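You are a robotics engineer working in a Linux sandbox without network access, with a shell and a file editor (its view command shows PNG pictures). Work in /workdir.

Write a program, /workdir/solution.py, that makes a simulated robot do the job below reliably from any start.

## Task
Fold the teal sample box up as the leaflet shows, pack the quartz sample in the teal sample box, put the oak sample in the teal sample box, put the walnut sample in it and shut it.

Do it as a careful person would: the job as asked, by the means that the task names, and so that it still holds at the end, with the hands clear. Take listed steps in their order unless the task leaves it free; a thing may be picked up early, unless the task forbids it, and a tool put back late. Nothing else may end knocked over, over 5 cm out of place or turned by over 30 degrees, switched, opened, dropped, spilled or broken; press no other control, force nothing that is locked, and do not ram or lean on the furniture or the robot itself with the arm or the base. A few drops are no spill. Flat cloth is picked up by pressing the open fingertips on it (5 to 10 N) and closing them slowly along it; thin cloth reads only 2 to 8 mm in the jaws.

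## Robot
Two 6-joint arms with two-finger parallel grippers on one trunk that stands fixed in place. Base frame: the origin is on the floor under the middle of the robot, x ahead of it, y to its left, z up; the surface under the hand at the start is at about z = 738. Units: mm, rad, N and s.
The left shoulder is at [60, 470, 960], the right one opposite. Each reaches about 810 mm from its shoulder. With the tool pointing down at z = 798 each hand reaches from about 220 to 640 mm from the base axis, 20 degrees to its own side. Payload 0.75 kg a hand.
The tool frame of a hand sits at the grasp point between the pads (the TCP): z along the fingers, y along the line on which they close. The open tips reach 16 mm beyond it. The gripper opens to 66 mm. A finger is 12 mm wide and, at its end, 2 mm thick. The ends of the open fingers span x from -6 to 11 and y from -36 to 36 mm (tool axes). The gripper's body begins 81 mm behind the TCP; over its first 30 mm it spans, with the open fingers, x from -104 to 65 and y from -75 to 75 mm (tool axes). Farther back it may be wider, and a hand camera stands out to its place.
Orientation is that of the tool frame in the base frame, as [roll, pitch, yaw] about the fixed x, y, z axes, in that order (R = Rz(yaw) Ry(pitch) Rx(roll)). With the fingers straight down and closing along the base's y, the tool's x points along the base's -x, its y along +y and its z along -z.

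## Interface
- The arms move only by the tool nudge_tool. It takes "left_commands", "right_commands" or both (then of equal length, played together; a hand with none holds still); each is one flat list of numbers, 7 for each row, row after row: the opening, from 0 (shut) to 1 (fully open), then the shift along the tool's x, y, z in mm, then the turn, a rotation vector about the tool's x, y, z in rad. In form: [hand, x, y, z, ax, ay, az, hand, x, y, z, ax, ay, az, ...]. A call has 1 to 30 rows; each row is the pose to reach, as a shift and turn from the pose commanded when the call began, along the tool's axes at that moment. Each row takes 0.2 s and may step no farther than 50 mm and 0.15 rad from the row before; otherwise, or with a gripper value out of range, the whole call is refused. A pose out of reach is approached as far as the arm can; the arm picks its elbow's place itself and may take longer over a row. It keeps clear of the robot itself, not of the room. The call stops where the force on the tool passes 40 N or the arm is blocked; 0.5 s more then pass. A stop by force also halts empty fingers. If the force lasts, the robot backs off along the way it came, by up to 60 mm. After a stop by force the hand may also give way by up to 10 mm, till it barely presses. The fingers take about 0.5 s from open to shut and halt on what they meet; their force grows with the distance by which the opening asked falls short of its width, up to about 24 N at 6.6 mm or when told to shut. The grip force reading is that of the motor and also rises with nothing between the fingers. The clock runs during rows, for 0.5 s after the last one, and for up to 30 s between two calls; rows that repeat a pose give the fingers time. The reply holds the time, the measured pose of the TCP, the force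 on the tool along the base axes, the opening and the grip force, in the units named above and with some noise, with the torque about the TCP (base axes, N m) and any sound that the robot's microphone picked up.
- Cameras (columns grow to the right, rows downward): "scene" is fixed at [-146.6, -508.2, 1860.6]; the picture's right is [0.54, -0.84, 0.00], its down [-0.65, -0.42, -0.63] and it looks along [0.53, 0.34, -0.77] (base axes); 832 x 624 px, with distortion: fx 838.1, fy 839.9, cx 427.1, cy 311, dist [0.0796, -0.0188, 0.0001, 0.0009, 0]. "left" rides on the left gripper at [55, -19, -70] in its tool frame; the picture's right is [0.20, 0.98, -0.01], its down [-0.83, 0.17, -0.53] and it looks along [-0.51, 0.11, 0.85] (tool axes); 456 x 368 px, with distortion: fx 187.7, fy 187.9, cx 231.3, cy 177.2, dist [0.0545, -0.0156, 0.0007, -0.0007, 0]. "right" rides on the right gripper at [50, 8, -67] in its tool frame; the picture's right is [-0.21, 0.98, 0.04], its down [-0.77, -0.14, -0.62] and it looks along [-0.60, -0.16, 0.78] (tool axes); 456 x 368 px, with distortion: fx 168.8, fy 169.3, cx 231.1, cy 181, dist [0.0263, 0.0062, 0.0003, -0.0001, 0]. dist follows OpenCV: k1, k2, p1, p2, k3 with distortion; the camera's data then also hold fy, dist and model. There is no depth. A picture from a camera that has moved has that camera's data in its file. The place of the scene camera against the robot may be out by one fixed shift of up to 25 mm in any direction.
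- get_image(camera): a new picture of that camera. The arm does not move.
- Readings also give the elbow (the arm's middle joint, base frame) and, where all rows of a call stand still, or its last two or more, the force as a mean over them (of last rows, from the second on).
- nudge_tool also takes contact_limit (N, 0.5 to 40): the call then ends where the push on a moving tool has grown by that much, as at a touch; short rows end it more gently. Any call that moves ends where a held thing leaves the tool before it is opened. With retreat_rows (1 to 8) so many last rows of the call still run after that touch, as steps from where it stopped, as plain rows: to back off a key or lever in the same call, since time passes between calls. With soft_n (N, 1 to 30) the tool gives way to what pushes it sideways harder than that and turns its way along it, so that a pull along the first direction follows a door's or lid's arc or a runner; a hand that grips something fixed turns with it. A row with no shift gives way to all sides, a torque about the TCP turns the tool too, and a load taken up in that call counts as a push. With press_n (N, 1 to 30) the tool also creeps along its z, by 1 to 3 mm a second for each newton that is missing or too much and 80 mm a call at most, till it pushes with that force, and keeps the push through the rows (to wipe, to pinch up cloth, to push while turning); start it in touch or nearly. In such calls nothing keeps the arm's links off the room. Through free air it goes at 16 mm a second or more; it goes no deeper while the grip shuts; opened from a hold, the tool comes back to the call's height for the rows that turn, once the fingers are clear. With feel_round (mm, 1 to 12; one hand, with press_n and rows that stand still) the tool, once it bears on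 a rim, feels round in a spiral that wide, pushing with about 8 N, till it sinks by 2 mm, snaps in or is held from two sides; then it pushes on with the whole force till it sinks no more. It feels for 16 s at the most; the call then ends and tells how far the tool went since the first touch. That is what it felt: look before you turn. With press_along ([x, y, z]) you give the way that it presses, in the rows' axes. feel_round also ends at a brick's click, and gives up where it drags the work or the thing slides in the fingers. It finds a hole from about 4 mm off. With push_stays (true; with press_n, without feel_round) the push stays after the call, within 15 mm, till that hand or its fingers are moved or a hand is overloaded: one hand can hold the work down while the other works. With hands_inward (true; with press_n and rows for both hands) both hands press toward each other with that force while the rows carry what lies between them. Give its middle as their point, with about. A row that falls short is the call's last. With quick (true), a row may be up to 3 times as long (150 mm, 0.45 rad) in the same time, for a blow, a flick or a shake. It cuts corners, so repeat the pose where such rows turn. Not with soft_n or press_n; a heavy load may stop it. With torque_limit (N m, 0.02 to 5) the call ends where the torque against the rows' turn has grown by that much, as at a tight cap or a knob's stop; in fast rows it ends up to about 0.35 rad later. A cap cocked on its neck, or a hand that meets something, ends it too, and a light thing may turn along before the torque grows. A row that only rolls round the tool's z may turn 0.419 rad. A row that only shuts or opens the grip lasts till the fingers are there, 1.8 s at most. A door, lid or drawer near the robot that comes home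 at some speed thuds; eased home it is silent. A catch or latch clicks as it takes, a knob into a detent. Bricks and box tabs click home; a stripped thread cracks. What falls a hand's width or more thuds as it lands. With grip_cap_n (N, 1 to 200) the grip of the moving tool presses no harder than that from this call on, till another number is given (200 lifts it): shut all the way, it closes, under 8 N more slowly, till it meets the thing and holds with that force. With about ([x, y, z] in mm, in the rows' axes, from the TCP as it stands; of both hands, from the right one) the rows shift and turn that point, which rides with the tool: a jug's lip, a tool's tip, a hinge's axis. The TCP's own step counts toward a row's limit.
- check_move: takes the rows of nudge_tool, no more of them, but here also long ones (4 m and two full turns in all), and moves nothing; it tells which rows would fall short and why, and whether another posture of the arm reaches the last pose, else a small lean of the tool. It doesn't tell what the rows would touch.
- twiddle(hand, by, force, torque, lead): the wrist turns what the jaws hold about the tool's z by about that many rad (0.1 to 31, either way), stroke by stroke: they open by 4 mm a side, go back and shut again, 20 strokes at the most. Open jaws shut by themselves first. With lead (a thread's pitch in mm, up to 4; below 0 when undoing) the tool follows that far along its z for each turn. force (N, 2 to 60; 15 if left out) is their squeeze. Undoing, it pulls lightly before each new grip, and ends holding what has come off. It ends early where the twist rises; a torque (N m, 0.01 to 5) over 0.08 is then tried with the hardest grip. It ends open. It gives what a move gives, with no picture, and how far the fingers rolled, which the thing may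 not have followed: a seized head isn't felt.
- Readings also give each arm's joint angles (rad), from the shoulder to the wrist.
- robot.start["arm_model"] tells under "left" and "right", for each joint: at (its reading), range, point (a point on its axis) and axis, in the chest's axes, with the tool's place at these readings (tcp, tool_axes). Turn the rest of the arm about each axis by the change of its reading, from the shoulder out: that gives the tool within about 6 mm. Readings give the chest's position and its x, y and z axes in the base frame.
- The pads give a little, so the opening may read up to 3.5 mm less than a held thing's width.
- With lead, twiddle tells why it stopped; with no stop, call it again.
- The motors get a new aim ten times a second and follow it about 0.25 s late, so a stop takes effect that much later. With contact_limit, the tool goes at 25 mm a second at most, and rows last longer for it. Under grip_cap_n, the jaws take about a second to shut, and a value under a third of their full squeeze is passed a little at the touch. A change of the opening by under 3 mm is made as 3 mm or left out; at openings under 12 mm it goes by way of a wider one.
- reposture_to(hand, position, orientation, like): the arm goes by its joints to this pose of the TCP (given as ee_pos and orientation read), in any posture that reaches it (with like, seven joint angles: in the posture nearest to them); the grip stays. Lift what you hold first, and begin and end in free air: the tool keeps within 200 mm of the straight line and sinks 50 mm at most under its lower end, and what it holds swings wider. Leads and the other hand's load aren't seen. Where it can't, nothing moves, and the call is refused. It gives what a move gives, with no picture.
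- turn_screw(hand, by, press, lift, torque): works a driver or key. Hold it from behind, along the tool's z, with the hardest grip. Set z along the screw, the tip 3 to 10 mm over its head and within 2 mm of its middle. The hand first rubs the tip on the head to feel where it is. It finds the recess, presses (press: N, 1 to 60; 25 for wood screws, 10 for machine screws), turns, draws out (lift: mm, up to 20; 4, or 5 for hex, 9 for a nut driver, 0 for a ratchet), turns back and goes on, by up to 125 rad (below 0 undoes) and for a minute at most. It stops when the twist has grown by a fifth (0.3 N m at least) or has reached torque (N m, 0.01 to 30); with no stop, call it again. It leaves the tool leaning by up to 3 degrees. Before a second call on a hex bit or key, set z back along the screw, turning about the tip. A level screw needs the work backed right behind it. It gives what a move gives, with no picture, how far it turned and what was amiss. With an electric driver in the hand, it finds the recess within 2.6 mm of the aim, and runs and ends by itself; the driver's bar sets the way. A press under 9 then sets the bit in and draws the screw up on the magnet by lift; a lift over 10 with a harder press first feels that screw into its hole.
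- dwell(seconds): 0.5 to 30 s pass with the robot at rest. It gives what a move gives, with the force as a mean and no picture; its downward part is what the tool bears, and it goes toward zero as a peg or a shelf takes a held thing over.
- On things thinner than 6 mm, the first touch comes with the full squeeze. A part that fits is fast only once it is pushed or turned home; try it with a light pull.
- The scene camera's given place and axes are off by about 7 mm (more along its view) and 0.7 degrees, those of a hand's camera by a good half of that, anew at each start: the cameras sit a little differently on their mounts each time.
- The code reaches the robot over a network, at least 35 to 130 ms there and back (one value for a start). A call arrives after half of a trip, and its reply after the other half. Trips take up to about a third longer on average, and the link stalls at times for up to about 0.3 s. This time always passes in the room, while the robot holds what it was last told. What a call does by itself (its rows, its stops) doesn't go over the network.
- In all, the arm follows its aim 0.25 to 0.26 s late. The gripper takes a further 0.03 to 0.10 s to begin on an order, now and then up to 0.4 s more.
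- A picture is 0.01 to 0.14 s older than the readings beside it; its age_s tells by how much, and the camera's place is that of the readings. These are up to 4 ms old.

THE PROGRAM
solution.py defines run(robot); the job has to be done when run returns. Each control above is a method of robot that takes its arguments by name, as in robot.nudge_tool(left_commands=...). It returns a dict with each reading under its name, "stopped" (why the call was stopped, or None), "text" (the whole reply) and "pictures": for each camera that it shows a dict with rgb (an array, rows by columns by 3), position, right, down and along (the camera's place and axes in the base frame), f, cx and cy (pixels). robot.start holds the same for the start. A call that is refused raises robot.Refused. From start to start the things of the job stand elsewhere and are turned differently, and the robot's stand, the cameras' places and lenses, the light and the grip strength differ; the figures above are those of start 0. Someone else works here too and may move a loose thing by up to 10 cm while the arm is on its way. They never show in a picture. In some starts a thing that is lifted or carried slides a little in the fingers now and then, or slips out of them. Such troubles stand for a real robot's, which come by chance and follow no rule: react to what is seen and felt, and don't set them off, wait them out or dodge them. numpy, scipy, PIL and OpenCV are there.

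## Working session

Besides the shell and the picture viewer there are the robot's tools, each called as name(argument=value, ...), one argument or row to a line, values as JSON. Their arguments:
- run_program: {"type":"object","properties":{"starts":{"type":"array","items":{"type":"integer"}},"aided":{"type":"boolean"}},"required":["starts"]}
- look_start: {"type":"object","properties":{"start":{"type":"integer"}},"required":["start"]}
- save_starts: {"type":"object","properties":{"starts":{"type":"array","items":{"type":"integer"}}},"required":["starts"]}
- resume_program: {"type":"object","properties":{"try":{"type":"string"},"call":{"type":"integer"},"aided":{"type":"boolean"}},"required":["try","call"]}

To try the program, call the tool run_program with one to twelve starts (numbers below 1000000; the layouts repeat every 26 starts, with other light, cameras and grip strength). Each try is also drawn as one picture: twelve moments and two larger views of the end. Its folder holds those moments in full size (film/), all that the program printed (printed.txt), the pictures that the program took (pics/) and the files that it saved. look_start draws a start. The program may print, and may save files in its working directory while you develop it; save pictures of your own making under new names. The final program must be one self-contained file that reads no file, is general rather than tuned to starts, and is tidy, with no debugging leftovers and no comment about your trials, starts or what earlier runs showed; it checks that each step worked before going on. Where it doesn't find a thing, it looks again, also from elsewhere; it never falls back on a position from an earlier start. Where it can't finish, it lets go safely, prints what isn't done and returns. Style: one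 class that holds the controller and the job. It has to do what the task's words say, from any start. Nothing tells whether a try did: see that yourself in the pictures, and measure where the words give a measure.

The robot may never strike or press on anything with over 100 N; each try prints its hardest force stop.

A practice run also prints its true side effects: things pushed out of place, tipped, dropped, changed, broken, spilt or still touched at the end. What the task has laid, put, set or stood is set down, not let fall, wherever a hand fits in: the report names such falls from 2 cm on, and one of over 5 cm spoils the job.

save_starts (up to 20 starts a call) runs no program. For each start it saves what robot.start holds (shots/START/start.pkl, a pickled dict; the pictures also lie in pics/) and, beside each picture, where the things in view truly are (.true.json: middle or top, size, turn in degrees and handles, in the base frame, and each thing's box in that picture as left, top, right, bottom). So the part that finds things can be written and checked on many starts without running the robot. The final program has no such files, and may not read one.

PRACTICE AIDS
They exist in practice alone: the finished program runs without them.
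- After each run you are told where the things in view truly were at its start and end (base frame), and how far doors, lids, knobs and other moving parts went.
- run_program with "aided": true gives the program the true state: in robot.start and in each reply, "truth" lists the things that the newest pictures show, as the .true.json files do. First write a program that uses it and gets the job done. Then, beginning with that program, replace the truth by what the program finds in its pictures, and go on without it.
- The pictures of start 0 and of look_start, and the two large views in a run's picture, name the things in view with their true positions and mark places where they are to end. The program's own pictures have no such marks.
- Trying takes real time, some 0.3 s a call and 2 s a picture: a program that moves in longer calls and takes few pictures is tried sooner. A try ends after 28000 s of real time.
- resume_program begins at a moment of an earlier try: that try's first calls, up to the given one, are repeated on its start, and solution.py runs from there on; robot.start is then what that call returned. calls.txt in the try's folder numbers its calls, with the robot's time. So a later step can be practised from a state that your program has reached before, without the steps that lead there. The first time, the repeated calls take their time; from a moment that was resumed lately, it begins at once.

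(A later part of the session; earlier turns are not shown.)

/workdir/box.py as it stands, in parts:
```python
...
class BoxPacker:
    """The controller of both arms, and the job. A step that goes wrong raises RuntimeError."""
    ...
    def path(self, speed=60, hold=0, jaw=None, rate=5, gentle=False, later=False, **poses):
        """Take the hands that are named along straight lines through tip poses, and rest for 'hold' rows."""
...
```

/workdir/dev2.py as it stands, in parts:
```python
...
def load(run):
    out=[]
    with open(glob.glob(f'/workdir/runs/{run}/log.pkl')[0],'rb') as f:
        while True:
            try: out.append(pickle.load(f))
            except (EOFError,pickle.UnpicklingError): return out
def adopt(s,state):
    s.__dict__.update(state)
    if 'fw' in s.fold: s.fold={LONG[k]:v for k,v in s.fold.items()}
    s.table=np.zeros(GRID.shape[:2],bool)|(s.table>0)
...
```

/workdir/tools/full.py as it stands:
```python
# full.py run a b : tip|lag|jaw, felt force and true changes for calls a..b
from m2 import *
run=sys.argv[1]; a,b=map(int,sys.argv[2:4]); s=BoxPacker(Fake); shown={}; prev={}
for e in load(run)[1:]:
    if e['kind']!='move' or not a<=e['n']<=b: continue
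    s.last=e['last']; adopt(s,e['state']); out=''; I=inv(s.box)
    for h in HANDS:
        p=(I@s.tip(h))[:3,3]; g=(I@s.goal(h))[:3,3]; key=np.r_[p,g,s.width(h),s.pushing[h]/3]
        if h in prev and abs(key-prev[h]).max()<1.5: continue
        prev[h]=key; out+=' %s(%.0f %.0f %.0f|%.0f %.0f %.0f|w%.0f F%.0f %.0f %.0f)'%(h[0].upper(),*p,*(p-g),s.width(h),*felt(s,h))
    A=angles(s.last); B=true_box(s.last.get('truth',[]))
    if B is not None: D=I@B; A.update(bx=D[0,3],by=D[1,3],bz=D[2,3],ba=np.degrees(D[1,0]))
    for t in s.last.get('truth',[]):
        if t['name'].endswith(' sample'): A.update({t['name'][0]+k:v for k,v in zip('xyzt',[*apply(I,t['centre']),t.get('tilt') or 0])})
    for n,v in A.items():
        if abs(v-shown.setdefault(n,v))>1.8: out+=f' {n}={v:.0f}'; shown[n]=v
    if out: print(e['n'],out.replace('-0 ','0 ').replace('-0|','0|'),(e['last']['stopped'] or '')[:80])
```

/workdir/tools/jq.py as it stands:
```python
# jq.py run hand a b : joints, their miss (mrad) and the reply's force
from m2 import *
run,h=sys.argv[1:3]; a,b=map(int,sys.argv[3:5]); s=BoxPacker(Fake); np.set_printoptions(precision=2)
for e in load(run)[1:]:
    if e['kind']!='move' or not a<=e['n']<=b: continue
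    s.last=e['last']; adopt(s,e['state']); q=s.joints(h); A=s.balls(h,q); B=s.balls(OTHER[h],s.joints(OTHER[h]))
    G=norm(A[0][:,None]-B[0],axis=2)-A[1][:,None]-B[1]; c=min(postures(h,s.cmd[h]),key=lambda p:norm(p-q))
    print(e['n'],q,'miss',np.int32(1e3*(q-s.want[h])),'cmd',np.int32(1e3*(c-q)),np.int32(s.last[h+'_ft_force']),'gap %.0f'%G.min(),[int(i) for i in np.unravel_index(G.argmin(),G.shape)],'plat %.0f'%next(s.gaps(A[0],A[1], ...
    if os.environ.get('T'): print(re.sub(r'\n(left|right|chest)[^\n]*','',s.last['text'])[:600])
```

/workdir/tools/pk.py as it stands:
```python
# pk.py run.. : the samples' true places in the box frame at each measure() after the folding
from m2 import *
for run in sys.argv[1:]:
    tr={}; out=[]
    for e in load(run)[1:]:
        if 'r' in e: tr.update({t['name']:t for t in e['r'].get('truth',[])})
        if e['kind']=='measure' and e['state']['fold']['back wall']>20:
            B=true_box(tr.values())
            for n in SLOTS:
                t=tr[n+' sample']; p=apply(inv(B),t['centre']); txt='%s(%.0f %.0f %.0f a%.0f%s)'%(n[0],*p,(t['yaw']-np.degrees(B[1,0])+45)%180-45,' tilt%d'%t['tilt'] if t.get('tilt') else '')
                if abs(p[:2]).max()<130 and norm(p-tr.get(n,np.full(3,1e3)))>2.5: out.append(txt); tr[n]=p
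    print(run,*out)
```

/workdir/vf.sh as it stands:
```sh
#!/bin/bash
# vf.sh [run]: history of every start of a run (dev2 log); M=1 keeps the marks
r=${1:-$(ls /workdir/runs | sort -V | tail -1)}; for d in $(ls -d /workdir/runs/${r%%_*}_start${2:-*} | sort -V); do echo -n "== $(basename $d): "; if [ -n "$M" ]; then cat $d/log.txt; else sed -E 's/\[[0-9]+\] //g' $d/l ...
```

View /workdir/runs/086_start4/film.png

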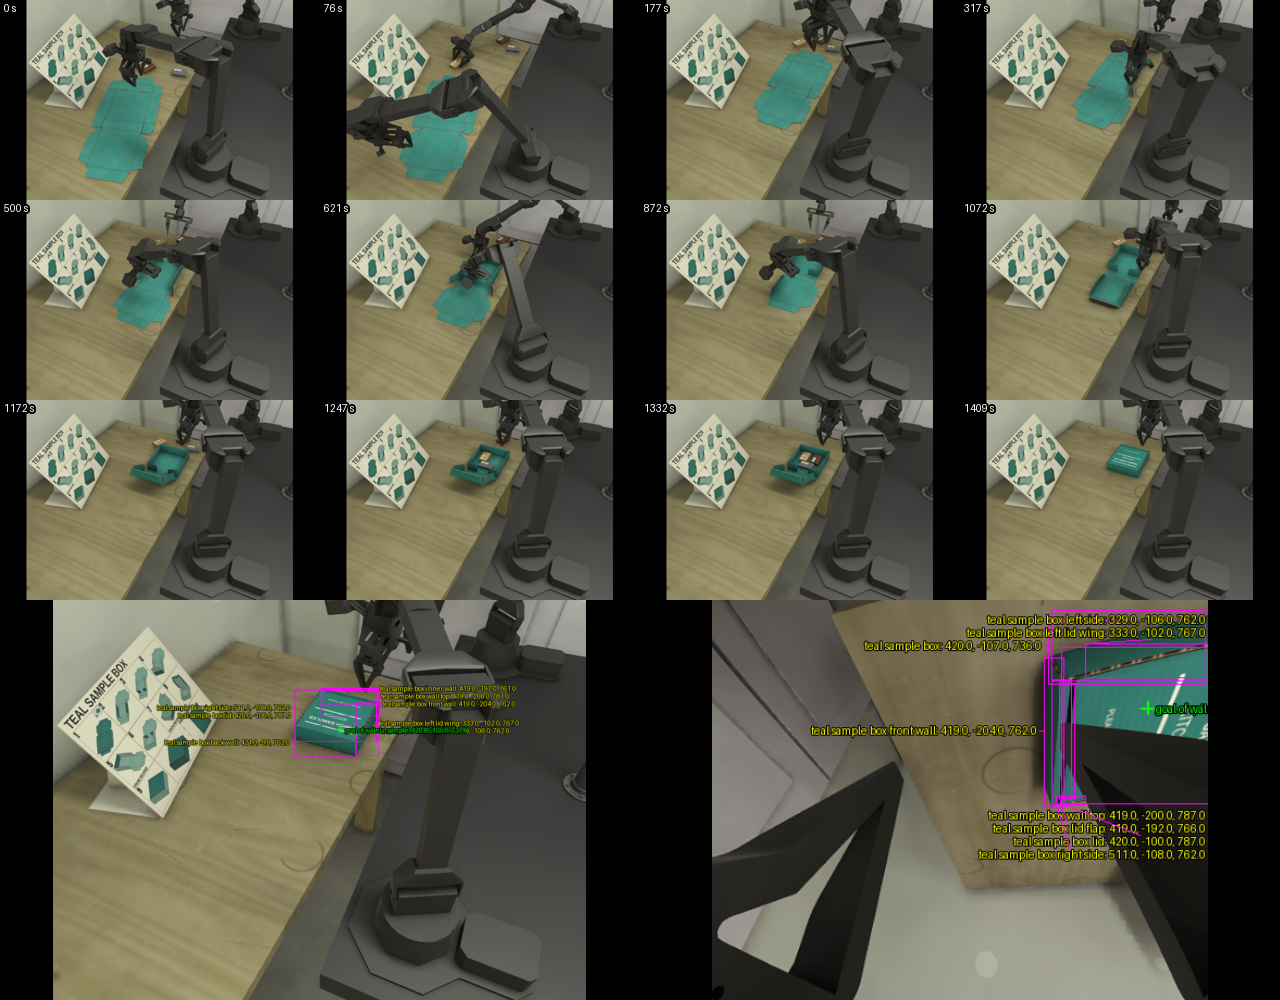

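```bash
cd /workdir/tools && sed -i 's/tr={}; out=\[\]/tr={}; out=[]; was={}/; s/tr.get(n,/was.get(n,/; s/tr\[n\]=p/was[n]=p/' pk.py && python3 pk.py 086_start{3,4,17,21,23,32} 085_start{9,12,13,14,52}; cd ..; cp box.py box_086.py
```

```text
086_start3 q(2 39 11 a-0) o(38 -32 11 a92) w(-32 -35 11 a91)
086_start4 q(1 37 11 a-0) o(38 -33 11 a91) w(-33 -35 11 a91)
086_start17 q(2 39 11 a0) o(40 -29 11 a90) w(-33 -31 11 a91)
086_start21 q(-2 38 12 a0) o(33 -31 12 a89) w(-38 -32 12 a90)
086_start23 q(2 39 12 a1) o(38 -34 12 a90) w(-32 -32 12 a91)
086_start32 q(-0 39 12 a1) o(36 -36 12 a89) w(-34 -33 12 a88)
085_start9 q(1 38 11 a0) o(35 -35 11 a90) w(-36 -33 11 a90)
085_start12 q(5 36 11 a1) o(38 -35 11 a93) w(-32 -37 11 a94)
085_start13 q(7 38 12 a1) o(36 -32 12 a90) w(-31 -37 12 a91)
085_start14 q(-3 38 12 a1) o(33 -31 12 a91) w(-37 -31 12 a91)
085_start52 q(-2 39 11 a-1) o(29 -38 11 a90) w(-39 -29 11 a90)
```

run_program(
  starts=[15,20,22,24,25,44],
  aided=true,
)

```text
start 15: the program ran to its end; ended at 1212 s after 718 calls; force stops 0; side effects: none; picture: runs/087_start15/film.png
truly, at the start (base frame, mm): teal sample box middle [390.0, 80.0, 751.0], turned 13.0 degrees; quartz sample middle [610.0, -264.0, 759.0], turned -92.0 degrees; teal sample box inside top [390.0, 82.0, 752.0], turned 13.0 degrees; oak sample middle [498.0, -247.0, 759.0], turned 55.0 degrees; walnut sample middle [402.0, -392.0, 759.0], turned 34.0 degrees; teal sample box left side middle [276.0, 55.0, 751.0], turned to 0.0 degrees (shut 90.0, open 0.0); teal sample box left front ear middle [303.0, -65.0, 751.0], turned to -0.0 degrees (shut 90.0, open 0.0); teal sample box left back ear middle [249.0, 173.0, 751.0], turned to 0.0 degrees (shut 90.0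, open 0.0); teal sample box inner wall middle [430.0, -95.0, 751.0], turned to 0.0 degrees (shut 90.0, open 0.0); teal sample box front wall middle [417.0, -39.0, 751.0], turned to -0.0 degrees (shut 90.0, open 0.0); teal sample box wall top middle [423.0, -67.0, 751.0], turned to -0.0 degrees (shut 90.0, open 0.0); teal sample box back wall middle [363.0, 200.0, 751.0], turned to -0.0 degrees (shut 90.0, open 0.0); teal sample box right side middle [504.0, 106.0, 751.0], turned to 0.0 degrees (shut 90.0, open 0.0); teal sample box right front ear middle [531.0, -13.0, 751.0], turned to -0.0 degrees (shut 90.0, open 0.0); teal sample box left lid wing middle [232.0, 294.0, 751.0], turned to 0.0 degrees (shut 90.0, open 0.0); teal sample box right back ear middle [477.0, 225.0, 751.0], turned to 0.0 degrees (shut 90.0, open 0.0)
truly, at the end (base frame, mm): teal sample box middle [430.0, -102.0, 751.0], turned 0.0 degrees; teal sample box inside top [430.0, -100.0, 752.0], turned 0.0 degrees; teal sample box wall top middle [431.0, -195.0, 802.0], turned to 91.5 degrees (shut 90.0, open 0.0); teal sample box front wall middle [431.0, -199.0, 776.0], turned to 89.5 degrees (shut 90.0, open 0.0); teal sample box lid flap middle [431.0, -187.0, 781.0], turned to 87.2 degrees (shut 90.0, open 0.0); teal sample box inner wall middle [431.0, -192.0, 776.0], turned to 87.7 degrees (shut 90.0, open 0.0); teal sample box left lid wing middle [343.0, -99.0, 781.0], turned to 89.8 degrees (shut 90.0, open 0.0); teal sample box left side middle [339.0, -103.0, 776.0], turned to 91.4 degrees (shut 90.0, open 0.0); teal sample box lid middle [430.0, -95.0, 802.0], turned to 92.5 degrees (shut 90.0, open 0.0); teal sample box right side middle [521.0, -101.0, 776.0], turned to 90.6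 degrees (shut 90.0, open 0.0); teal sample box back wall middle [429.0, -4.0, 776.0], turned to 87.5 degrees (shut 90.0, open 0.0)
truly, parts that move: teal sample box left side turns from 90 (shut) to 0 (open) degrees: 0 at the start, 0 to 157.9 on the way, 91.4 at the end; teal sample box left front ear turns from 90 (shut) to 0 (open) degrees: -0 at the start, -68.1 to 165.4 on the way, 89.6 at the end; teal sample box left back ear turns from 90 (shut) to 0 (open) degrees: 0 at the start, -68.1 to 165.8 on the way, 89.5 at the end; teal sample box inner wall turns from 90 (shut) to 0 (open) degrees: 0 at the start, -0.7 to 112.9 on the way, 87.7 at the end; teal sample box front wall turns from 90 (shut) to 0 (open) degrees: -0 at the start, -0 to 90.5 on the way, 89.5 at the end; teal sample box wall top turns from 90 (shut) to 0 (open) degrees: -0 at the start, -0 to 97.6 on the way, 91.5 at the end; teal sample box back wall turns from 90 (shut) to 0 (open) degrees: -0 at the start, -8.9 to 90.5 on the way, 87.5 at the end; teal sample box right side turns from 90 (shut) to 0 (open) degrees: 0 at the start, 0 to 157.2 on the way, 90.6 at the end

start 20: the program ran to its end; ended at 1349 s after 805 calls; force stops 3, the hardest at 49 N; side effects: none; picture: runs/087_start20/film.png
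truly, at the start (base frame, mm): teal sample box middle [333.0, 156.0, 736.0], turned 16.0 degrees; quartz sample middle [247.0, -259.0, 744.0], turned -82.0 degrees; teal sample box inside top [332.0, 157.0, 737.0], turned 16.0 degrees; oak sample middle [504.0, -229.0, 744.0], turned 59.0 degrees; walnut sample middle [451.0, -125.0, 744.0], turned -106.0 degrees; teal sample box front wall middle [366.0, 38.0, 736.0], turned to -0.0 degrees (shut 90.0, open 0.0); teal sample box left side middle [220.0, 124.0, 736.0], turned to 0.0 degrees (shut 90.0, open 0.0); teal sample box right side middle [445.0, 187.0, 736.0], turned to 0.0 degrees (shut 90.0, open 0.0); teal sample box wall top middle [374.0, 10.0, 736.0], turned to -0.0 degrees (shut 90.0, open 0.0); teal sample box back wall middle [299.0, 273.0, 736.0], turned to -0.0 degrees (shut 90.0, open 0.0); teal sample box left front ear middle [253.0, 6.0, 736.0], turned to -0.0 degrees (shut 90.0, open 0.0); teal sample box inner wall middle [382.0, -17.0, 736.0], turned to -0.0 degrees (shut 90.0, open 0.0); teal sample box right front ear middle [479.0, 70.0, 736.0], turned to -0.0 degrees (shut 90.0, open 0.0); teal sample box left back ear middle [187.0, 241.0, 736.0], turned to 0.0 degrees (shut 90.0, open 0.0); teal sample box right back ear middle [412.0, 305.0, 736.0], turned to 0.0 degrees (shut 90.0, open 0.0); teal sample box lid middle [267.0, 386.0, 736.0], turned to -0.0 degrees (shut 90.0, open 0.0)
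truly, at the end (base frame, mm): teal sample box inside top [423.0, -102.0, 737.0], turned 0.0 degrees; teal sample box wall top middle [424.0, -197.0, 787.0], turned to 91.9 degrees (shut 90.0, open 0.0); teal sample box front wall middle [424.0, -200.0, 762.0], turned to 89.5 degrees (shut 90.0, open 0.0); teal sample box lid flap middle [424.0, -188.0, 765.0], turned to 87.0 degrees (shut 90.0, open 0.0); teal sample box inner wall middle [424.0, -193.0, 762.0], turned to 87.3 degrees (shut 90.0, open 0.0); teal sample box left lid wing middle [336.0, -100.0, 767.0], turned to 89.8 degrees (shut 90.0, open 0.0); teal sample box left side middle [333.0, -104.0, 762.0], turned to 91.4 degrees (shut 90.0, open 0.0); teal sample box lid middle [423.0, -96.0, 787.0], turned to 92.6 degrees (shut 90.0, open 0.0); teal sample box right side middle [515.0, -103.0, 762.0], turned to 90.8 degrees (shut 90.0, open 0.0); teal sample box back wall middle [423.0, -6.0, 762.0], turned to 87.5 degrees (shut 90.0, open 0.0)
truly, parts that move: teal sample box front wall turns from 90 (shut) to 0 (open) degrees: -0 at the start, -0 to 90.5 on the way, 89.5 at the end; teal sample box left side turns from 90 (shut) to 0 (open) degrees: 0 at the start, 0 to 156.7 on the way, 91.4 at the end; teal sample box right side turns from 90 (shut) to 0 (open) degrees: 0 at the start, 0 to 156.9 on the way, 90.8 at the end; teal sample box wall top turns from 90 (shut) to 0 (open) degrees: -0 at the start, -0 to 97.6 on the way, 91.9 at the end; teal sample box back wall turns from 90 (shut) to 0 (open) degrees: -0 at the start, -8.4 to 90.5 on the way, 87.5 at the end; teal sample box left front ear turns from 90 (shut) to 0 (open) degrees: -0 at the start, -64.1 to 165.8 on the way, 89.6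 at the end; teal sample box inner wall turns from 90 (shut) to 0 (open) degrees: -0 at the start, -0.4 to 113.1 on the way, 87.3 at the end; teal sample box right front ear turns from 90 (shut) to 0 (open) degrees: -0 at the start, -59.4 to 172 on the way, 89.6 at the end

start 22: the program ran to its end; ended at 1216 s after 745 calls; force stops 0; side effects: none; picture: runs/087_start22/film.png
truly, at the start (base frame, mm): teal sample box middle [416.0, 58.0, 740.0], turned -4.0 degrees; quartz sample middle [339.0, -228.0, 749.0], turned -141.0 degrees; teal sample box inside top [417.0, 60.0, 742.0], turned -4.0 degrees; oak sample middle [338.0, -345.0, 749.0], turned 101.0 degrees; walnut sample middle [443.0, -193.0, 749.0], turned 168.0 degrees; teal sample box left side middle [300.0, 66.0, 740.0], turned to 0.0 degrees (shut 90.0, open 0.0); teal sample box left back ear middle [307.0, 187.0, 740.0], turned to 0.0 degrees (shut 90.0, open 0.0); teal sample box left front ear middle [292.0, -57.0, 740.0], turned to -0.0 degrees (shut 90.0, open 0.0); teal sample box back wall middle [424.0, 180.0, 740.0], turned to -0.0 degrees (shut 90.0, open 0.0); teal sample box front wall middle [409.0, -64.0, 740.0], turned to -0.0 degrees (shut 90.0, open 0.0); teal sample box wall top middle [407.0, -93.0, 740.0], turned to -0.0 degrees (shut 90.0, open 0.0); teal sample box inner wall middle [405.0, -121.0, 740.0], turned to 0.0 degrees (shut 90.0, open 0.0); teal sample box right side middle [533.0, 51.0, 740.0], turned to 0.0 degrees (shut 90.0, open 0.0); teal sample box right back ear middle [541.0, 172.0, 740.0], turned to 0.0 degrees (shut 90.0, open 0.0); teal sample box right front ear middle [525.0, -71.0, 740.0], turned to -0.0 degrees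 (shut 90.0, open 0.0); teal sample box left lid wing middle [325.0, 307.0, 740.0], turned to 0.0 degrees (shut 90.0, open 0.0)
truly, at the end (base frame, mm): teal sample box inside top [425.0, -91.0, 742.0], turned 1.0 degrees; teal sample box wall top middle [427.0, -186.0, 792.0], turned to 85.4 degrees (shut 90.0, open 0.0); teal sample box front wall middle [427.0, -189.0, 766.0], turned to 89.5 degrees (shut 90.0, open 0.0); teal sample box lid flap middle [427.0, -178.0, 769.0], turned to 86.9 degrees (shut 90.0, open 0.0); teal sample box inner wall middle [427.0, -182.0, 767.0], turned to 93.8 degrees (shut 90.0, open 0.0); teal sample box left side middle [334.0, -95.0, 766.0], turned to 91.4 degrees (shut 90.0, open 0.0); teal sample box left lid wing middle [338.0, -91.0, 771.0], turned to 90.3 degrees (shut 90.0, open 0.0); teal sample box lid middle [425.0, -86.0, 791.0], turned to 92.8 degrees (shut 90.0, open 0.0); teal sample box right side middle [516.0, -91.0, 766.0], turned to 90.6 degrees (shut 90.0, open 0.0); teal sample box back wall middle [423.0, 5.0, 766.0], turned to 87.6 degrees (shut 90.0, open 0.0)
truly, parts that move: teal sample box left side turns from 90 (shut) to 0 (open) degrees: 0 at the start, 0 to 152.5 on the way, 91.4 at the end; teal sample box left back ear turns from 90 (shut) to 0 (open) degrees: 0 at the start, -49.4 to 172 on the way, 90.3 at the end; teal sample box left front ear turns from 90 (shut) to 0 (open) degrees: -0 at the start, -49.4 to 170.6 on the way, 89.6 at the end; teal sample box back wall turns from 90 (shut) to 0 (open) degrees: -0 at the start, -4.9 to 90.6 on the way, 87.6 at the end; teal sample box front wall turns from 90 (shut) to 0 (open) degrees: -0 at the start, -0 to 90.7 on the way, 89.5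 at the end; teal sample box wall top turns from 90 (shut) to 0 (open) degrees: -0 at the start, -0 to 97.8 on the way, 85.4 at the end; teal sample box inner wall turns from 90 (shut) to 0 (open) degrees: 0 at the start, -0.3 to 110.7 on the way, 93.8 at the end; teal sample box right side turns from 90 (shut) to 0 (open) degrees: 0 at the start, 0 to 150.4 on the way, 90.6 at the end

start 24: the program ran to its end; ended at 1309 s after 781 calls; force stops 0; side effects: none; picture: runs/087_start24/film.png
truly, at the start (base frame, mm): teal sample box middle [436.0, 84.0, 744.0], turned 32.0 degrees; quartz sample middle [502.0, -195.0, 753.0], turned -118.0 degrees; teal sample box inside top [435.0, 86.0, 746.0], turned 32.0 degrees; oak sample middle [346.0, -200.0, 753.0], turned -31.0 degrees; walnut sample middle [564.0, -283.0, 753.0], turned 114.0 degrees; teal sample box left back ear middle [272.0, 125.0, 744.0], turned to 0.0 degrees (shut 90.0, open 0.0); teal sample box back wall middle [370.0, 188.0, 744.0], turned to -0.0 degrees (shut 90.0, open 0.0); teal sample box left side middle [337.0, 22.0, 744.0], turned to 0.0 degrees (shut 90.0, open 0.0); teal sample box left lid wing middle [216.0, 232.0, 744.0], turned to 0.0 degrees (shut 90.0, open 0.0); teal sample box lid middle [308.0, 287.0, 744.0], turned to 0.0 degrees (shut 90.0, open 0.0); teal sample box right back ear middle [470.0, 250.0, 744.0], turned to 0.0 degrees (shut 90.0, open 0.0); teal sample box right side middle [535.0, 147.0, 744.0], turned to 0.0 degrees (shut 90.0, open 0.0); teal sample box left front ear middle [402.0, -82.0, 744.0], turned to -0.0 degrees (shut 90.0, open 0.0); teal sample box front wall middle [501.0, -19.0, 744.0], turned to -0.0 degrees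 (shut 90.0, open 0.0); teal sample box right lid wing middle [397.0, 347.0, 744.0], turned to 0.0 degrees (shut 90.0, open 0.0); teal sample box wall top middle [516.0, -44.0, 744.0], turned to -0.0 degrees (shut 90.0, open 0.0)
truly, at the end (base frame, mm): teal sample box inside top [430.0, -102.0, 746.0], turned 1.0 degrees; teal sample box wall top middle [432.0, -197.0, 795.0], turned to 91.0 degrees (shut 90.0, open 0.0); teal sample box front wall middle [432.0, -201.0, 770.0], turned to 89.5 degrees (shut 90.0, open 0.0); teal sample box lid flap middle [432.0, -189.0, 773.0], turned to 86.9 degrees (shut 90.0, open 0.0); teal sample box inner wall middle [432.0, -193.0, 770.0], turned to 88.2 degrees (shut 90.0, open 0.0); teal sample box left side middle [339.0, -106.0, 770.0], turned to 91.4 degrees (shut 90.0, open 0.0); teal sample box left lid wing middle [343.0, -102.0, 775.0], turned to 90.2 degrees (shut 90.0, open 0.0); teal sample box lid middle [430.0, -97.0, 795.0], turned to 92.8 degrees (shut 90.0, open 0.0); teal sample box right side middle [521.0, -102.0, 770.0], turned to 90.7 degrees (shut 90.0, open 0.0); teal sample box back wall middle [428.0, -6.0, 770.0], turned to 87.6 degrees (shut 90.0, open 0.0)
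truly, parts that move: teal sample box left back ear turns from 90 (shut) to 0 (open) degrees: 0 at the start, -68.5 to 172 on the way, 89.8 at the end; teal sample box back wall turns from 90 (shut) to 0 (open) degrees: -0 at the start, -5.1 to 90.6 on the way, 87.6 at the end; teal sample box left side turns from 90 (shut) to 0 (open) degrees: 0 at the start, 0 to 158 on the way, 91.4 at the end; teal sample box left lid wing turns from 90 (shut) to 0 (open) degrees: 0 at the start, 0 to 168.3 on the way, 90.2 at the end; teal sample box lid turns from 90 (shut) to 0 (open) degrees: 0 at the start, -0.4 to 92.8 on the way, 92.8 at the end; teal sample box right back ear turns from 90 (shut) to 0 (open) degrees: 0 at the start, -65.4 to 172 on the way, 89.5 at the end; teal sample box right side turns from 90 (shut) to 0 (open) degrees: 0 at the start, 0 to 156.9 on the way, 90.7 at the end; teal sample box left front ear turns from 90 (shut) to 0 (open) degrees: -0 at the start, -68.6 to 168.5 on the way, 89.6 at the end

start 25: the program ran to its end; ended at 1358 s after 790 calls; force stops 0; side effects: none; picture: runs/087_start25/film.png
truly, at the start (base frame, mm): teal sample box middle [440.0, 156.0, 735.0], turned -18.0 degrees; quartz sample middle [384.0, -132.0, 744.0], turned 164.0 degrees; teal sample box inside top [440.0, 158.0, 737.0], turned -18.0 degrees; oak sample middle [527.0, -258.0, 744.0], turned 161.0 degrees; walnut sample middle [363.0, -217.0, 744.0], turned -45.0 degrees; teal sample box left front ear middle [290.0, 77.0, 735.0], turned to -0.0 degrees (shut 90.0, open 0.0); teal sample box inner wall middle [383.0, -14.0, 735.0], turned to 0.0 degrees (shut 90.0, open 0.0); teal sample box left side middle [329.0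, 193.0, 735.0], turned to 0.0 degrees (shut 90.0, open 0.0); teal sample box front wall middle [401.0, 40.0, 735.0], turned to -0.0 degrees (shut 90.0, open 0.0); teal sample box wall top middle [392.0, 13.0, 735.0], turned to -0.0 degrees (shut 90.0, open 0.0); teal sample box right front ear middle [512.0, 3.0, 735.0], turned to -0.0 degrees (shut 90.0, open 0.0); teal sample box left back ear middle [367.0, 309.0, 735.0], turned to 0.0 degrees (shut 90.0, open 0.0); teal sample box right side middle [551.0, 119.0, 735.0], turned to 0.0 degrees (shut 90.0, open 0.0); teal sample box back wall middle [478.0, 272.0, 735.0], turned to -0.0 degrees (shut 90.0, open 0.0)
truly, at the end (base frame, mm): teal sample box inside top [424.0, -98.0, 737.0], turned 1.0 degrees; teal sample box wall top middle [425.0, -193.0, 786.0], turned to 93.1 degrees (shut 90.0, open 0.0); teal sample box front wall middle [425.0, -196.0, 761.0], turned to 89.5 degrees (shut 90.0, open 0.0); teal sample box lid flap middle [425.0, -185.0, 765.0], turned to 87.3 degrees (shut 90.0, open 0.0); teal sample box inner wall middle [425.0, -189.0, 761.0], turned to 86.1 degrees (shut 90.0, open 0.0); teal sample box left lid wing middle [337.0, -97.0, 766.0], turned to 90.0 degrees (shut 90.0, open 0.0); teal sample box left side middle [333.0, -101.0, 761.0], turned to 91.4 degrees (shut 90.0, open 0.0); teal sample box lid middle [424.0, -93.0, 786.0], turned to 92.3 degrees (shut 90.0, open 0.0); teal sample box right side middle [515.0, -99.0, 761.0], turned to 90.6 degrees (shut 90.0, open 0.0); teal sample box back wall middle [423.0, -2.0, 761.0], turned to 87.5 degrees (shut 90.0, open 0.0)
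truly, parts that move: teal sample box left front ear turns from 90 (shut) to 0 (open) degrees: -0 at the start, -67.3 to 172 on the way, 89.6 at the end; teal sample box inner wall turns from 90 (shut) to 0 (open) degrees: 0 at the start, -0.3 to 112.3 on the way, 86.1 at the end; teal sample box left side turns from 90 (shut) to 0 (open) degrees: 0 at the start, 0 to 157.7 on the way, 91.4 at the end; teal sample box front wall turns from 90 (shut) to 0 (open) degrees: -0 at the start, -0 to 90.7 on the way, 89.5 at the end; teal sample box wall top turns from 90 (shut) to 0 (open) degrees: -0 at the start, -0 to 96.3 on the way, 93.1 at the end; teal sample box right front ear turns from 90 (shut) to 0 (open) degrees: -0 at the start, -48.8 to 171.4 on the way, 89.6 at the end; teal sample box left back ear turns from 90 (shut) to 0 (open) degrees: 0 at the start, -67.3 to 168.1 on the way, 89.5 at the end; teal sample box right side turns from 90 (shut) to 0 (open) degrees: 0 at the start, 0 to 152.6 on the way, 90.6 at the end

start 44: the program ran to its end; ended at 1369 s after 841 calls; force stops 0; side effects: none; picture: runs/087_start44/film.png
truly, at the start (base frame, mm): teal sample box middle [496.0, 49.0, 739.0], turned 8.0 degrees; quartz sample middle [404.0, -229.0, 747.0], turned -51.0 degrees; teal sample box inside top [495.0, 50.0, 740.0], turned 8.0 degrees; oak sample middle [526.0, -196.0, 747.0], turned -76.0 degrees; walnut sample middle [597.0, -307.0, 747.0], turned -1.0 degrees; teal sample box left side middle [379.0, 32.0, 739.0], turned to 0.0 degrees (shut 90.0, open 0.0); teal sample box left back ear middle [363.0, 153.0, 739.0], turned to 0.0 degrees (shut 90.0, open 0.0); teal sample box left front ear middle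 [397.0, -89.0, 739.0], turned to -0.0 degrees (shut 90.0, open 0.0); teal sample box inner wall middle [520.0, -129.0, 739.0], turned to 0.0 degrees (shut 90.0, open 0.0); teal sample box wall top middle [517.0, -101.0, 739.0], turned to -0.0 degrees (shut 90.0, open 0.0); teal sample box left lid wing middle [356.0, 274.0, 739.0], turned to 0.0 degrees (shut 90.0, open 0.0); teal sample box back wall middle [479.0, 170.0, 739.0], turned to -0.0 degrees (shut 90.0, open 0.0); teal sample box front wall middle [513.0, -73.0, 739.0], turned to -0.0 degrees (shut 90.0, open 0.0); teal sample box lid middle [462.0, 285.0, 739.0], turned to 0.0 degrees (shut 90.0, open 0.0)
truly, at the end (base frame, mm): teal sample box inside top [422.0, -102.0, 740.0], turned -1.0 degrees; teal sample box wall top middle [421.0, -197.0, 790.0], turned to 91.5 degrees (shut 90.0, open 0.0); teal sample box lid flap middle [422.0, -189.0, 769.0], turned to 87.4 degrees (shut 90.0, open 0.0); teal sample box front wall middle [421.0, -201.0, 764.0], turned to 89.5 degrees (shut 90.0, open 0.0); teal sample box inner wall middle [421.0, -193.0, 764.0], turned to 87.7 degrees (shut 90.0, open 0.0); teal sample box left lid wing middle [335.0, -99.0, 770.0], turned to 89.6 degrees (shut 90.0, open 0.0); teal sample box left side middle [332.0, -103.0, 764.0], turned to 91.4 degrees (shut 90.0, open 0.0); teal sample box lid middle [422.0, -97.0, 790.0], turned to 92.2 degrees (shut 90.0, open 0.0); teal sample box right side middle [514.0, -105.0, 764.0], turned to 90.8 degrees (shut 90.0, open 0.0); teal sample box back wall middle [423.0, -6.0, 764.0], turned to 87.5 degrees (shut 90.0, open 0.0)
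truly, parts that move: teal sample box left side turns from 90 (shut) to 0 (open) degrees: 0 at the start, 0 to 156 on the way, 91.4 at the end; teal sample box left back ear turns from 90 (shut) to 0 (open) degrees: 0 at the start, -61.8 to 172 on the way, 90.3 at the end; teal sample box left front ear turns from 90 (shut) to 0 (open) degrees: -0 at the start, -61.9 to 172 on the way, 89.6 at the end; teal sample box inner wall turns from 90 (shut) to 0 (open) degrees: 0 at the start, -0.3 to 112.8 on the way, 87.7 at the end; teal sample box wall top turns from 90 (shut) to 0 (open) degrees: -0 at the start, -0 to 97.9 on the way, 91.5 at the end; teal sample box left lid wing turns from 90 (shut) to 0 (open) degrees: 0 at the start, 0 to 166.8 on the way, 89.6 at the end; teal sample box back wall turns from 90 (shut) to 0 (open) degrees: -0 at the start, -8.5 to 90.6 on the way, 87.5 at the end; teal sample box front wall turns from 90 (shut) to 0 (open) degrees: -0 at the start, -0 to 90.8 on the way, 89.5 at the end
```

```bash
cd /workdir && ./vf.sh 087
```

```text
== 087_start15: cal0.90 cal0.96 parko slid-2/2 cal0.94 poke+24 Ls:89 preRs:6/8 poke+18 Rs:84 Rs:91 Rfe:89 Lfe:86 poke+3 fw:44,wt8 (264 heard: click, click) roll_front:fw90,wt92 drag: Rbe:92 Lbe:88 drag: preRw:4 drag: poke+16 Rw:96 preLw:2/6 poke-40 Lw?:38/40 Lw:97 poke+25 flap:58 lift_lid:bw16,0,Lw97/90 raise_back:bw33/30,lid0/3 : put_inq slid-0/0 put_inq: put_ino slid-0/1 put_ino: put_inw slid0/2 put_inw: tuck_lid:bw90,108/92,flap58/87 <718 ! The box is folded, packed and shut.> END 718 
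== 087_start20: cal0.88 cal0.89 parko slid-2/0 parkw slid-/0 <47 ! drag: stopped in row 3 (left hand): the force on the tool passed its limit at 44 N> <62 ! drag: stopped in row 3 (left hand): the force on the tool passed its limit at 40 N> cal0.95 poke+31 Ls:88 preRs:8 Rs:84 Rs:90 Rfe:88 Lfe:86 poke+3 fw:32/45,wt17/6 (301 left tool) (308 heard: click, click) roll_front:fw90,wt93/90 drag: Rbe:90 Lbe:88 drag: preRw:1/6 poke+19 Rw:98 preLw:4 drag: poke-41 Lw?:40 Lw:93 poke+24 flap:56 lift_lid:bw15,0,X+3 raise_back:bw30,lid3 : put_inq (634 quartz moved 52) <634 ! put in: stopped in row 10 (right hand): the force on the tool passed its limit at 49 N> put_inq?:X+3 put_inq slid1/1 put_inq:X+3 put_inq slid1/0 put_inq: put_ino slid-/2 put_ino: put_inw slid-1/1 put_inw: tuck_lid:bw87,100/93,flap56/87 <805 ! The box is folded, packed and shut.> END 805 
== 087_start22: cal0.99 cal1.00 parkq slid0/-5 parkw slid-0/-3 cal0.99 poke+23 Ls:86 preRs:8 poke+23 Rs:82 Rs:87 Rfe:90 Lfe:88 poke+3 fw:40/45,wt11/6 (288 heard: click, click) roll_front:fw92,wt87/90 Rbe:92 Lbe:84/87 Lbe:92/95 drag: preRw:2/5 drag: poke+20 Rw:98 preLw:2/6 poke-42 Lw?:40,X+3 Lw:96,X+3 poke-37 flap?:40 flap:60,X+4 lift_lid:bw11/16,6/0,Lw96/90 raise_back:bw28,lid4,X+3 : put_inq slid-1/-0 put_inq: put_ino slid-1/1 put_ino: put_inw slid-0/1 put_inw:X+3 tuck_lid:bw94/88,102/93,flap60/87,X+3 <745 ! The box is folded, packed and shut.> END 745 
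== 087_start24: cal0.91 cal0.88 parko slid1/-1 parkq slid1/-0 cal0.93 poke+16 Ls:89 preRs:6 poke+20 Rs:84 Rs:90 Rfe:88 Lfe:88 drag: poke-0 fw?:0,wt0 poke+5 fw:34/45,wt16/6 (348 heard: click, click) roll_front:fw91,wt93/90 Rbe:93 Lbe:87 Lbe:94 drag: preRw:5 poke+19 Rw:94 preLw:2/7 poke-41 Lw?:39 Lw:93 poke+24 flap:54 lift_lid:bw14/17,3/-0 raise_back:bw27/30,lid6/2 : put_inq slid-0/0 put_inq: put_ino slid1/-1 put_ino: put_inw slid-0/1 put_inw: tuck_lid:bw91/88,103/93,flap54/87 <781 ! The box is folded, packed and shut.> END 781 
== 087_start25: cal0.99 cal0.97 parkw (21 walnut moved 66) <22 ! park: no hold on the walnut sample> parkw slid2/0 parkq slid-0/1 cal0.98 poke+30 Ls:88 preRs:8/12 Rs:84 Rs:88 Rfe:90 Lfe:86 Lfe:94 poke+3 fw:42/45,wt10/7 (313 left tool) (315 left tool) (321 heard: click, click) roll_front:fw92,wt91 drag: Rbe:91 Lbe:90 drag: preRw:2/5 poke+16 Rw:98 drag: preLw:2/6 poke-42 Lw?:40 Lw:96 poke+37 flap:60 lift_lid:bw16,0 raise_back:bw32,lid3 : put_inq slid-1/-1 put_inq: put_ino slid3/1 put_ino: put_inw (704 left tool) <705 ! put in: stopped in row 7 (right hand): the held thing left the tool> put_inw?: put_inw slid0/-1 put_inw: tuck_lid:bw90/88,98/92,flap60/87 <790 ! The box is folded, packed and shut.> END 790 
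== 087_start44: cal0.91 cal0.96 parkq slid-1/-1 parko slid-1/-2 cal0.97 edge Ls?:1 drag: poke+29 Ls:88 drag: preRs:6/9 poke+20 Rs:86 Rfe:86 Lfe:86 Lfe:92 poke+2 fw:37/44,wt14/7 (334 heard: click, click) roll_front:fw90,wt92 drag: Rbe:92 Lbe:86 Lbe:94 drag: preRw:5 poke+19 Rw:98 drag: preLw:2/6 poke-40 Lw?:38 drag: Lw:94 poke+37 flap:56 lift_lid:bw13/17,5/1 raise_back:bw28,lid4 : put_inq slid1/-0 put_inq: put_ino (728 oak moved 87) <729 ! put in: no hold on the oak sample> put_ino?: put_ino slid1/-1 put_ino: put_inw slid2/2 put_inw: tuck_lid:bw90,100/92,flap56/87 <841 ! The box is folded, packed and shut.> END 841 
```

```bash
cd /workdir && cmp box.py box_086.py && cat solution.py; cd tools && python3 full.py 087_start20 43 48; python3 jq.py 087_start20 left 44 47; echo; python3 full.py 087_start20 59 62; echo; python3 full.py 087_start20 633 636; echo; python3 full.py 087_start25 701 705; python3 pk.py 087_start{15,20,22,24,25,44}
```

```text
import sys; sys.path.insert(0,'/workdir')
from dev2 import *
@guarded
def run(s): s.run()
44  L(63 251 71|-1 1 -1|w0 F1 -1 -9) R(-26 -125 70|-1 0 -2|w0 F1 2 -4) 
45  L(63 251 3|-1 1 2|w0 F7 -2 -32) R(-25 -125 3|0 0 1|w0 F5 9 -20) 
46  L(63 252 3|-1 2 1|w0 F2 -2 -26) R(-25 -125 3|0 0 1|w0 F2 5 -23) 
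47  L(67 247 3|0 0 0|w0 F0 0 -3) R(-25 -128 5|0 0 0|w0 F0 0 -3) by=-7 stopped in row 3 (left hand): the force on the tool passed its limit at 44 N (th
48  L(66 247 3|-1 1 0|w25 F2 -1 -3) R(-25 -127 6|0 1 1|w25 F0 -1 3) bx=3 by=-4 
44 [ 0.2   0.09  2.36  0.03  0.69 -0.14] miss [ 0  1  2  0 -1 -3] cmd [ 2 -2 -1 -1 -2  6] [0 0 3] gap 232 [0, 3] plat 91
45 [ 0.19  0.32  2.39  0.03  0.44 -0.14] miss [-2 -6  1  0 12  0] cmd [  4   4   2  -1 -15   2] [-1  1 16] gap 232 [0, 3] plat 71
46 [ 0.19  0.32  2.4   0.03  0.43 -0.14] miss [-2 -8  8 -1 -2  0] cmd [ 4 14  0  0 -1  2] [-2  1 25] gap 233 [0, 3] plat 70
47 [ 0.2   0.33  2.37  0.04  0.45 -0.15] miss [0 0 0 0 0 0] cmd [ 0 -8 -2  0  0  0] [ 6 -1  2] gap 232 [0, 3] plat 76

59  L(57 250 72|0 0 0|w0 F3 0 -17) R(-24 -126 71|1 -1 -1|w0 F1 3 -4) 
60  L(57 252 3|0 2 1|w0 F5 -2 -27) R(-26 -125 3|-1 0 1|w0 F4 7 -16) 
61  L(57 252 3|0 2 1|w0 F3 -2 -31) R(-26 -125 3|-1 0 1|w0 F3 6 -24) 
62  L(66 239 3|0 0 0|w0 F0 0 -3) R(-26 -137 6|0 0 0|w0 F0 0 -3) bx=3 by=-13 stopped in row 3 (left hand): the force on the tool passed its limit at 40 N (th

633  L(-150 229 329|1 -1 -1|w66 F-1 1 2) R(-180 -153 94|0 -1 -1|w66 F1 2 -3) 
634  R(-180 -153 19|0 0 0|w66 F0 0 -2) qx=-190 qy=-204 stopped in row 10 (right hand): the force on the tool passed its limit at 49 N (
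636  L(-150 228 334|0 -1 0|w66 F-1 1 3) 

701  L(-150 230 331|0 1 1|w66 F0 0 7) R(-127 -185 3|-1 -1 -1|w66 F1 1 -12) 
702  R(-126 -184 3|0 -1 -1|w47 F0 1 -11) 
703  R(-127 -185 32|-2 0 -1|w47 F-3 -4 11) wz=39 
704  R(-126 -159 36|0 0 0|w0 F0 0 -3) wy=-172 wz=10 stopped in row 7 (right hand): the held thing left the tool; the commanded pose 
087_start15 q(1 39 11 a-1) o(37 -32 11 a90) w(-33 -32 11 a89)
087_start20 q(2 37 11 a0) o(36 -33 11 a90) w(-32 -33 11 a91)
087_start22 q(-0 39 12 a-0) o(39 -33 12 a91) w(-32 -36 12 a90)
087_start24 q(1 38 12 a1) o(35 -33 12 a90) w(-35 -29 12 a90)
087_start25 q(1 38 12 a0) o(39 -36 12 a90) w(-33 -33 12 a90)
087_start44 q(1 40 11 a-0) o(36 -33 11 a91) w(-35 -35 11 a91)
```

```bash
cd /workdir/tools && cat > /tmp/a.py <<'EOF'
import sys; sys.path.insert(0,'/workdir/tools')
from m2 import *
Z=[];F=[]
for d in sorted(glob.glob('/workdir/runs/08[67]_*')):
    L=[e for e in load(os.path.basename(d))[1:] if e['kind']=='move']; s=BoxPacker(Fake); z=[]; f=[]; was=False
    for a,b in zip(L,L[1:]):
        s.last=a['last']; adopt(s,a['state'])
        if a['state'].get('tag','')[:3] in('par','put') and s.jaw['right']==66 and b['state']['jaw']['right']==0: z.append(round(float(-s.lag('right')[2]),1))
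        now=any((s.force[h]==-13*UP).all() for h in HANDS)
        if now and not was: f.append('/'.join('%.0f'%s.last[h+'_ft_force'][2] for h in HANDS))
        was=now
    print(d[-7:],max(z),min(z),*f)
EOF
python3 /tmp/a.py; M=1 ../vf.sh 087 25 | grep -o "raise_back.*"
```

```text
start17 0.4 -3.7 18/16 17/18 22/18 19/18 18/17 19/14 19/18 17/21 20/18 18/15
start21 1.6 -3.1 18/15 16/17 20/19
start23 0.2 -1.9 16/16 22/21 17/20 17/18 19/19 18/21 18/19
_start3 0.1 -1.0 14/18 13/15 15/14 13/15 15/18
start32 1.0 -2.5 17/14 17/18 17/19 18/20
_start4 0.6 -2.2 19/-1 18/19 16/20 18/18 20/18 18/14 19/19 19/19
start15 -0.1 -1.4 20/15 15/15 16/15 17/18
start20 0.8 -2.6 26/15 26/14 18/16 16/16 16/14 16/17
start22 0.4 -1.4 14/21 16/19 17/21
start24 0.1 -2.8 23/17 21/20 20/17 17/18 15/17
start25 -0.3 -1.6 14/18 17/17 17/17 17/15 18/19
start44 0.5 -2.2 16/16 15/17 18/19 15/19 20/17 17/16 17/15 16/20
raise_back:bw32,lid3 [632] : [641] put_inq slid-1/-1 put_inq: [667] put_ino slid3/1 put_ino: [693] put_inw (704 left tool) <705 ! put in: stopped in row 7 (right hand): the held thing left the tool> put_inw?: [719] put_inw slid0/-1 put_inw: [745] tuck_lid:bw90/88,98/92,flap60/87 [790] <790 ! The box is folded, packed and shut.> END 790 
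```

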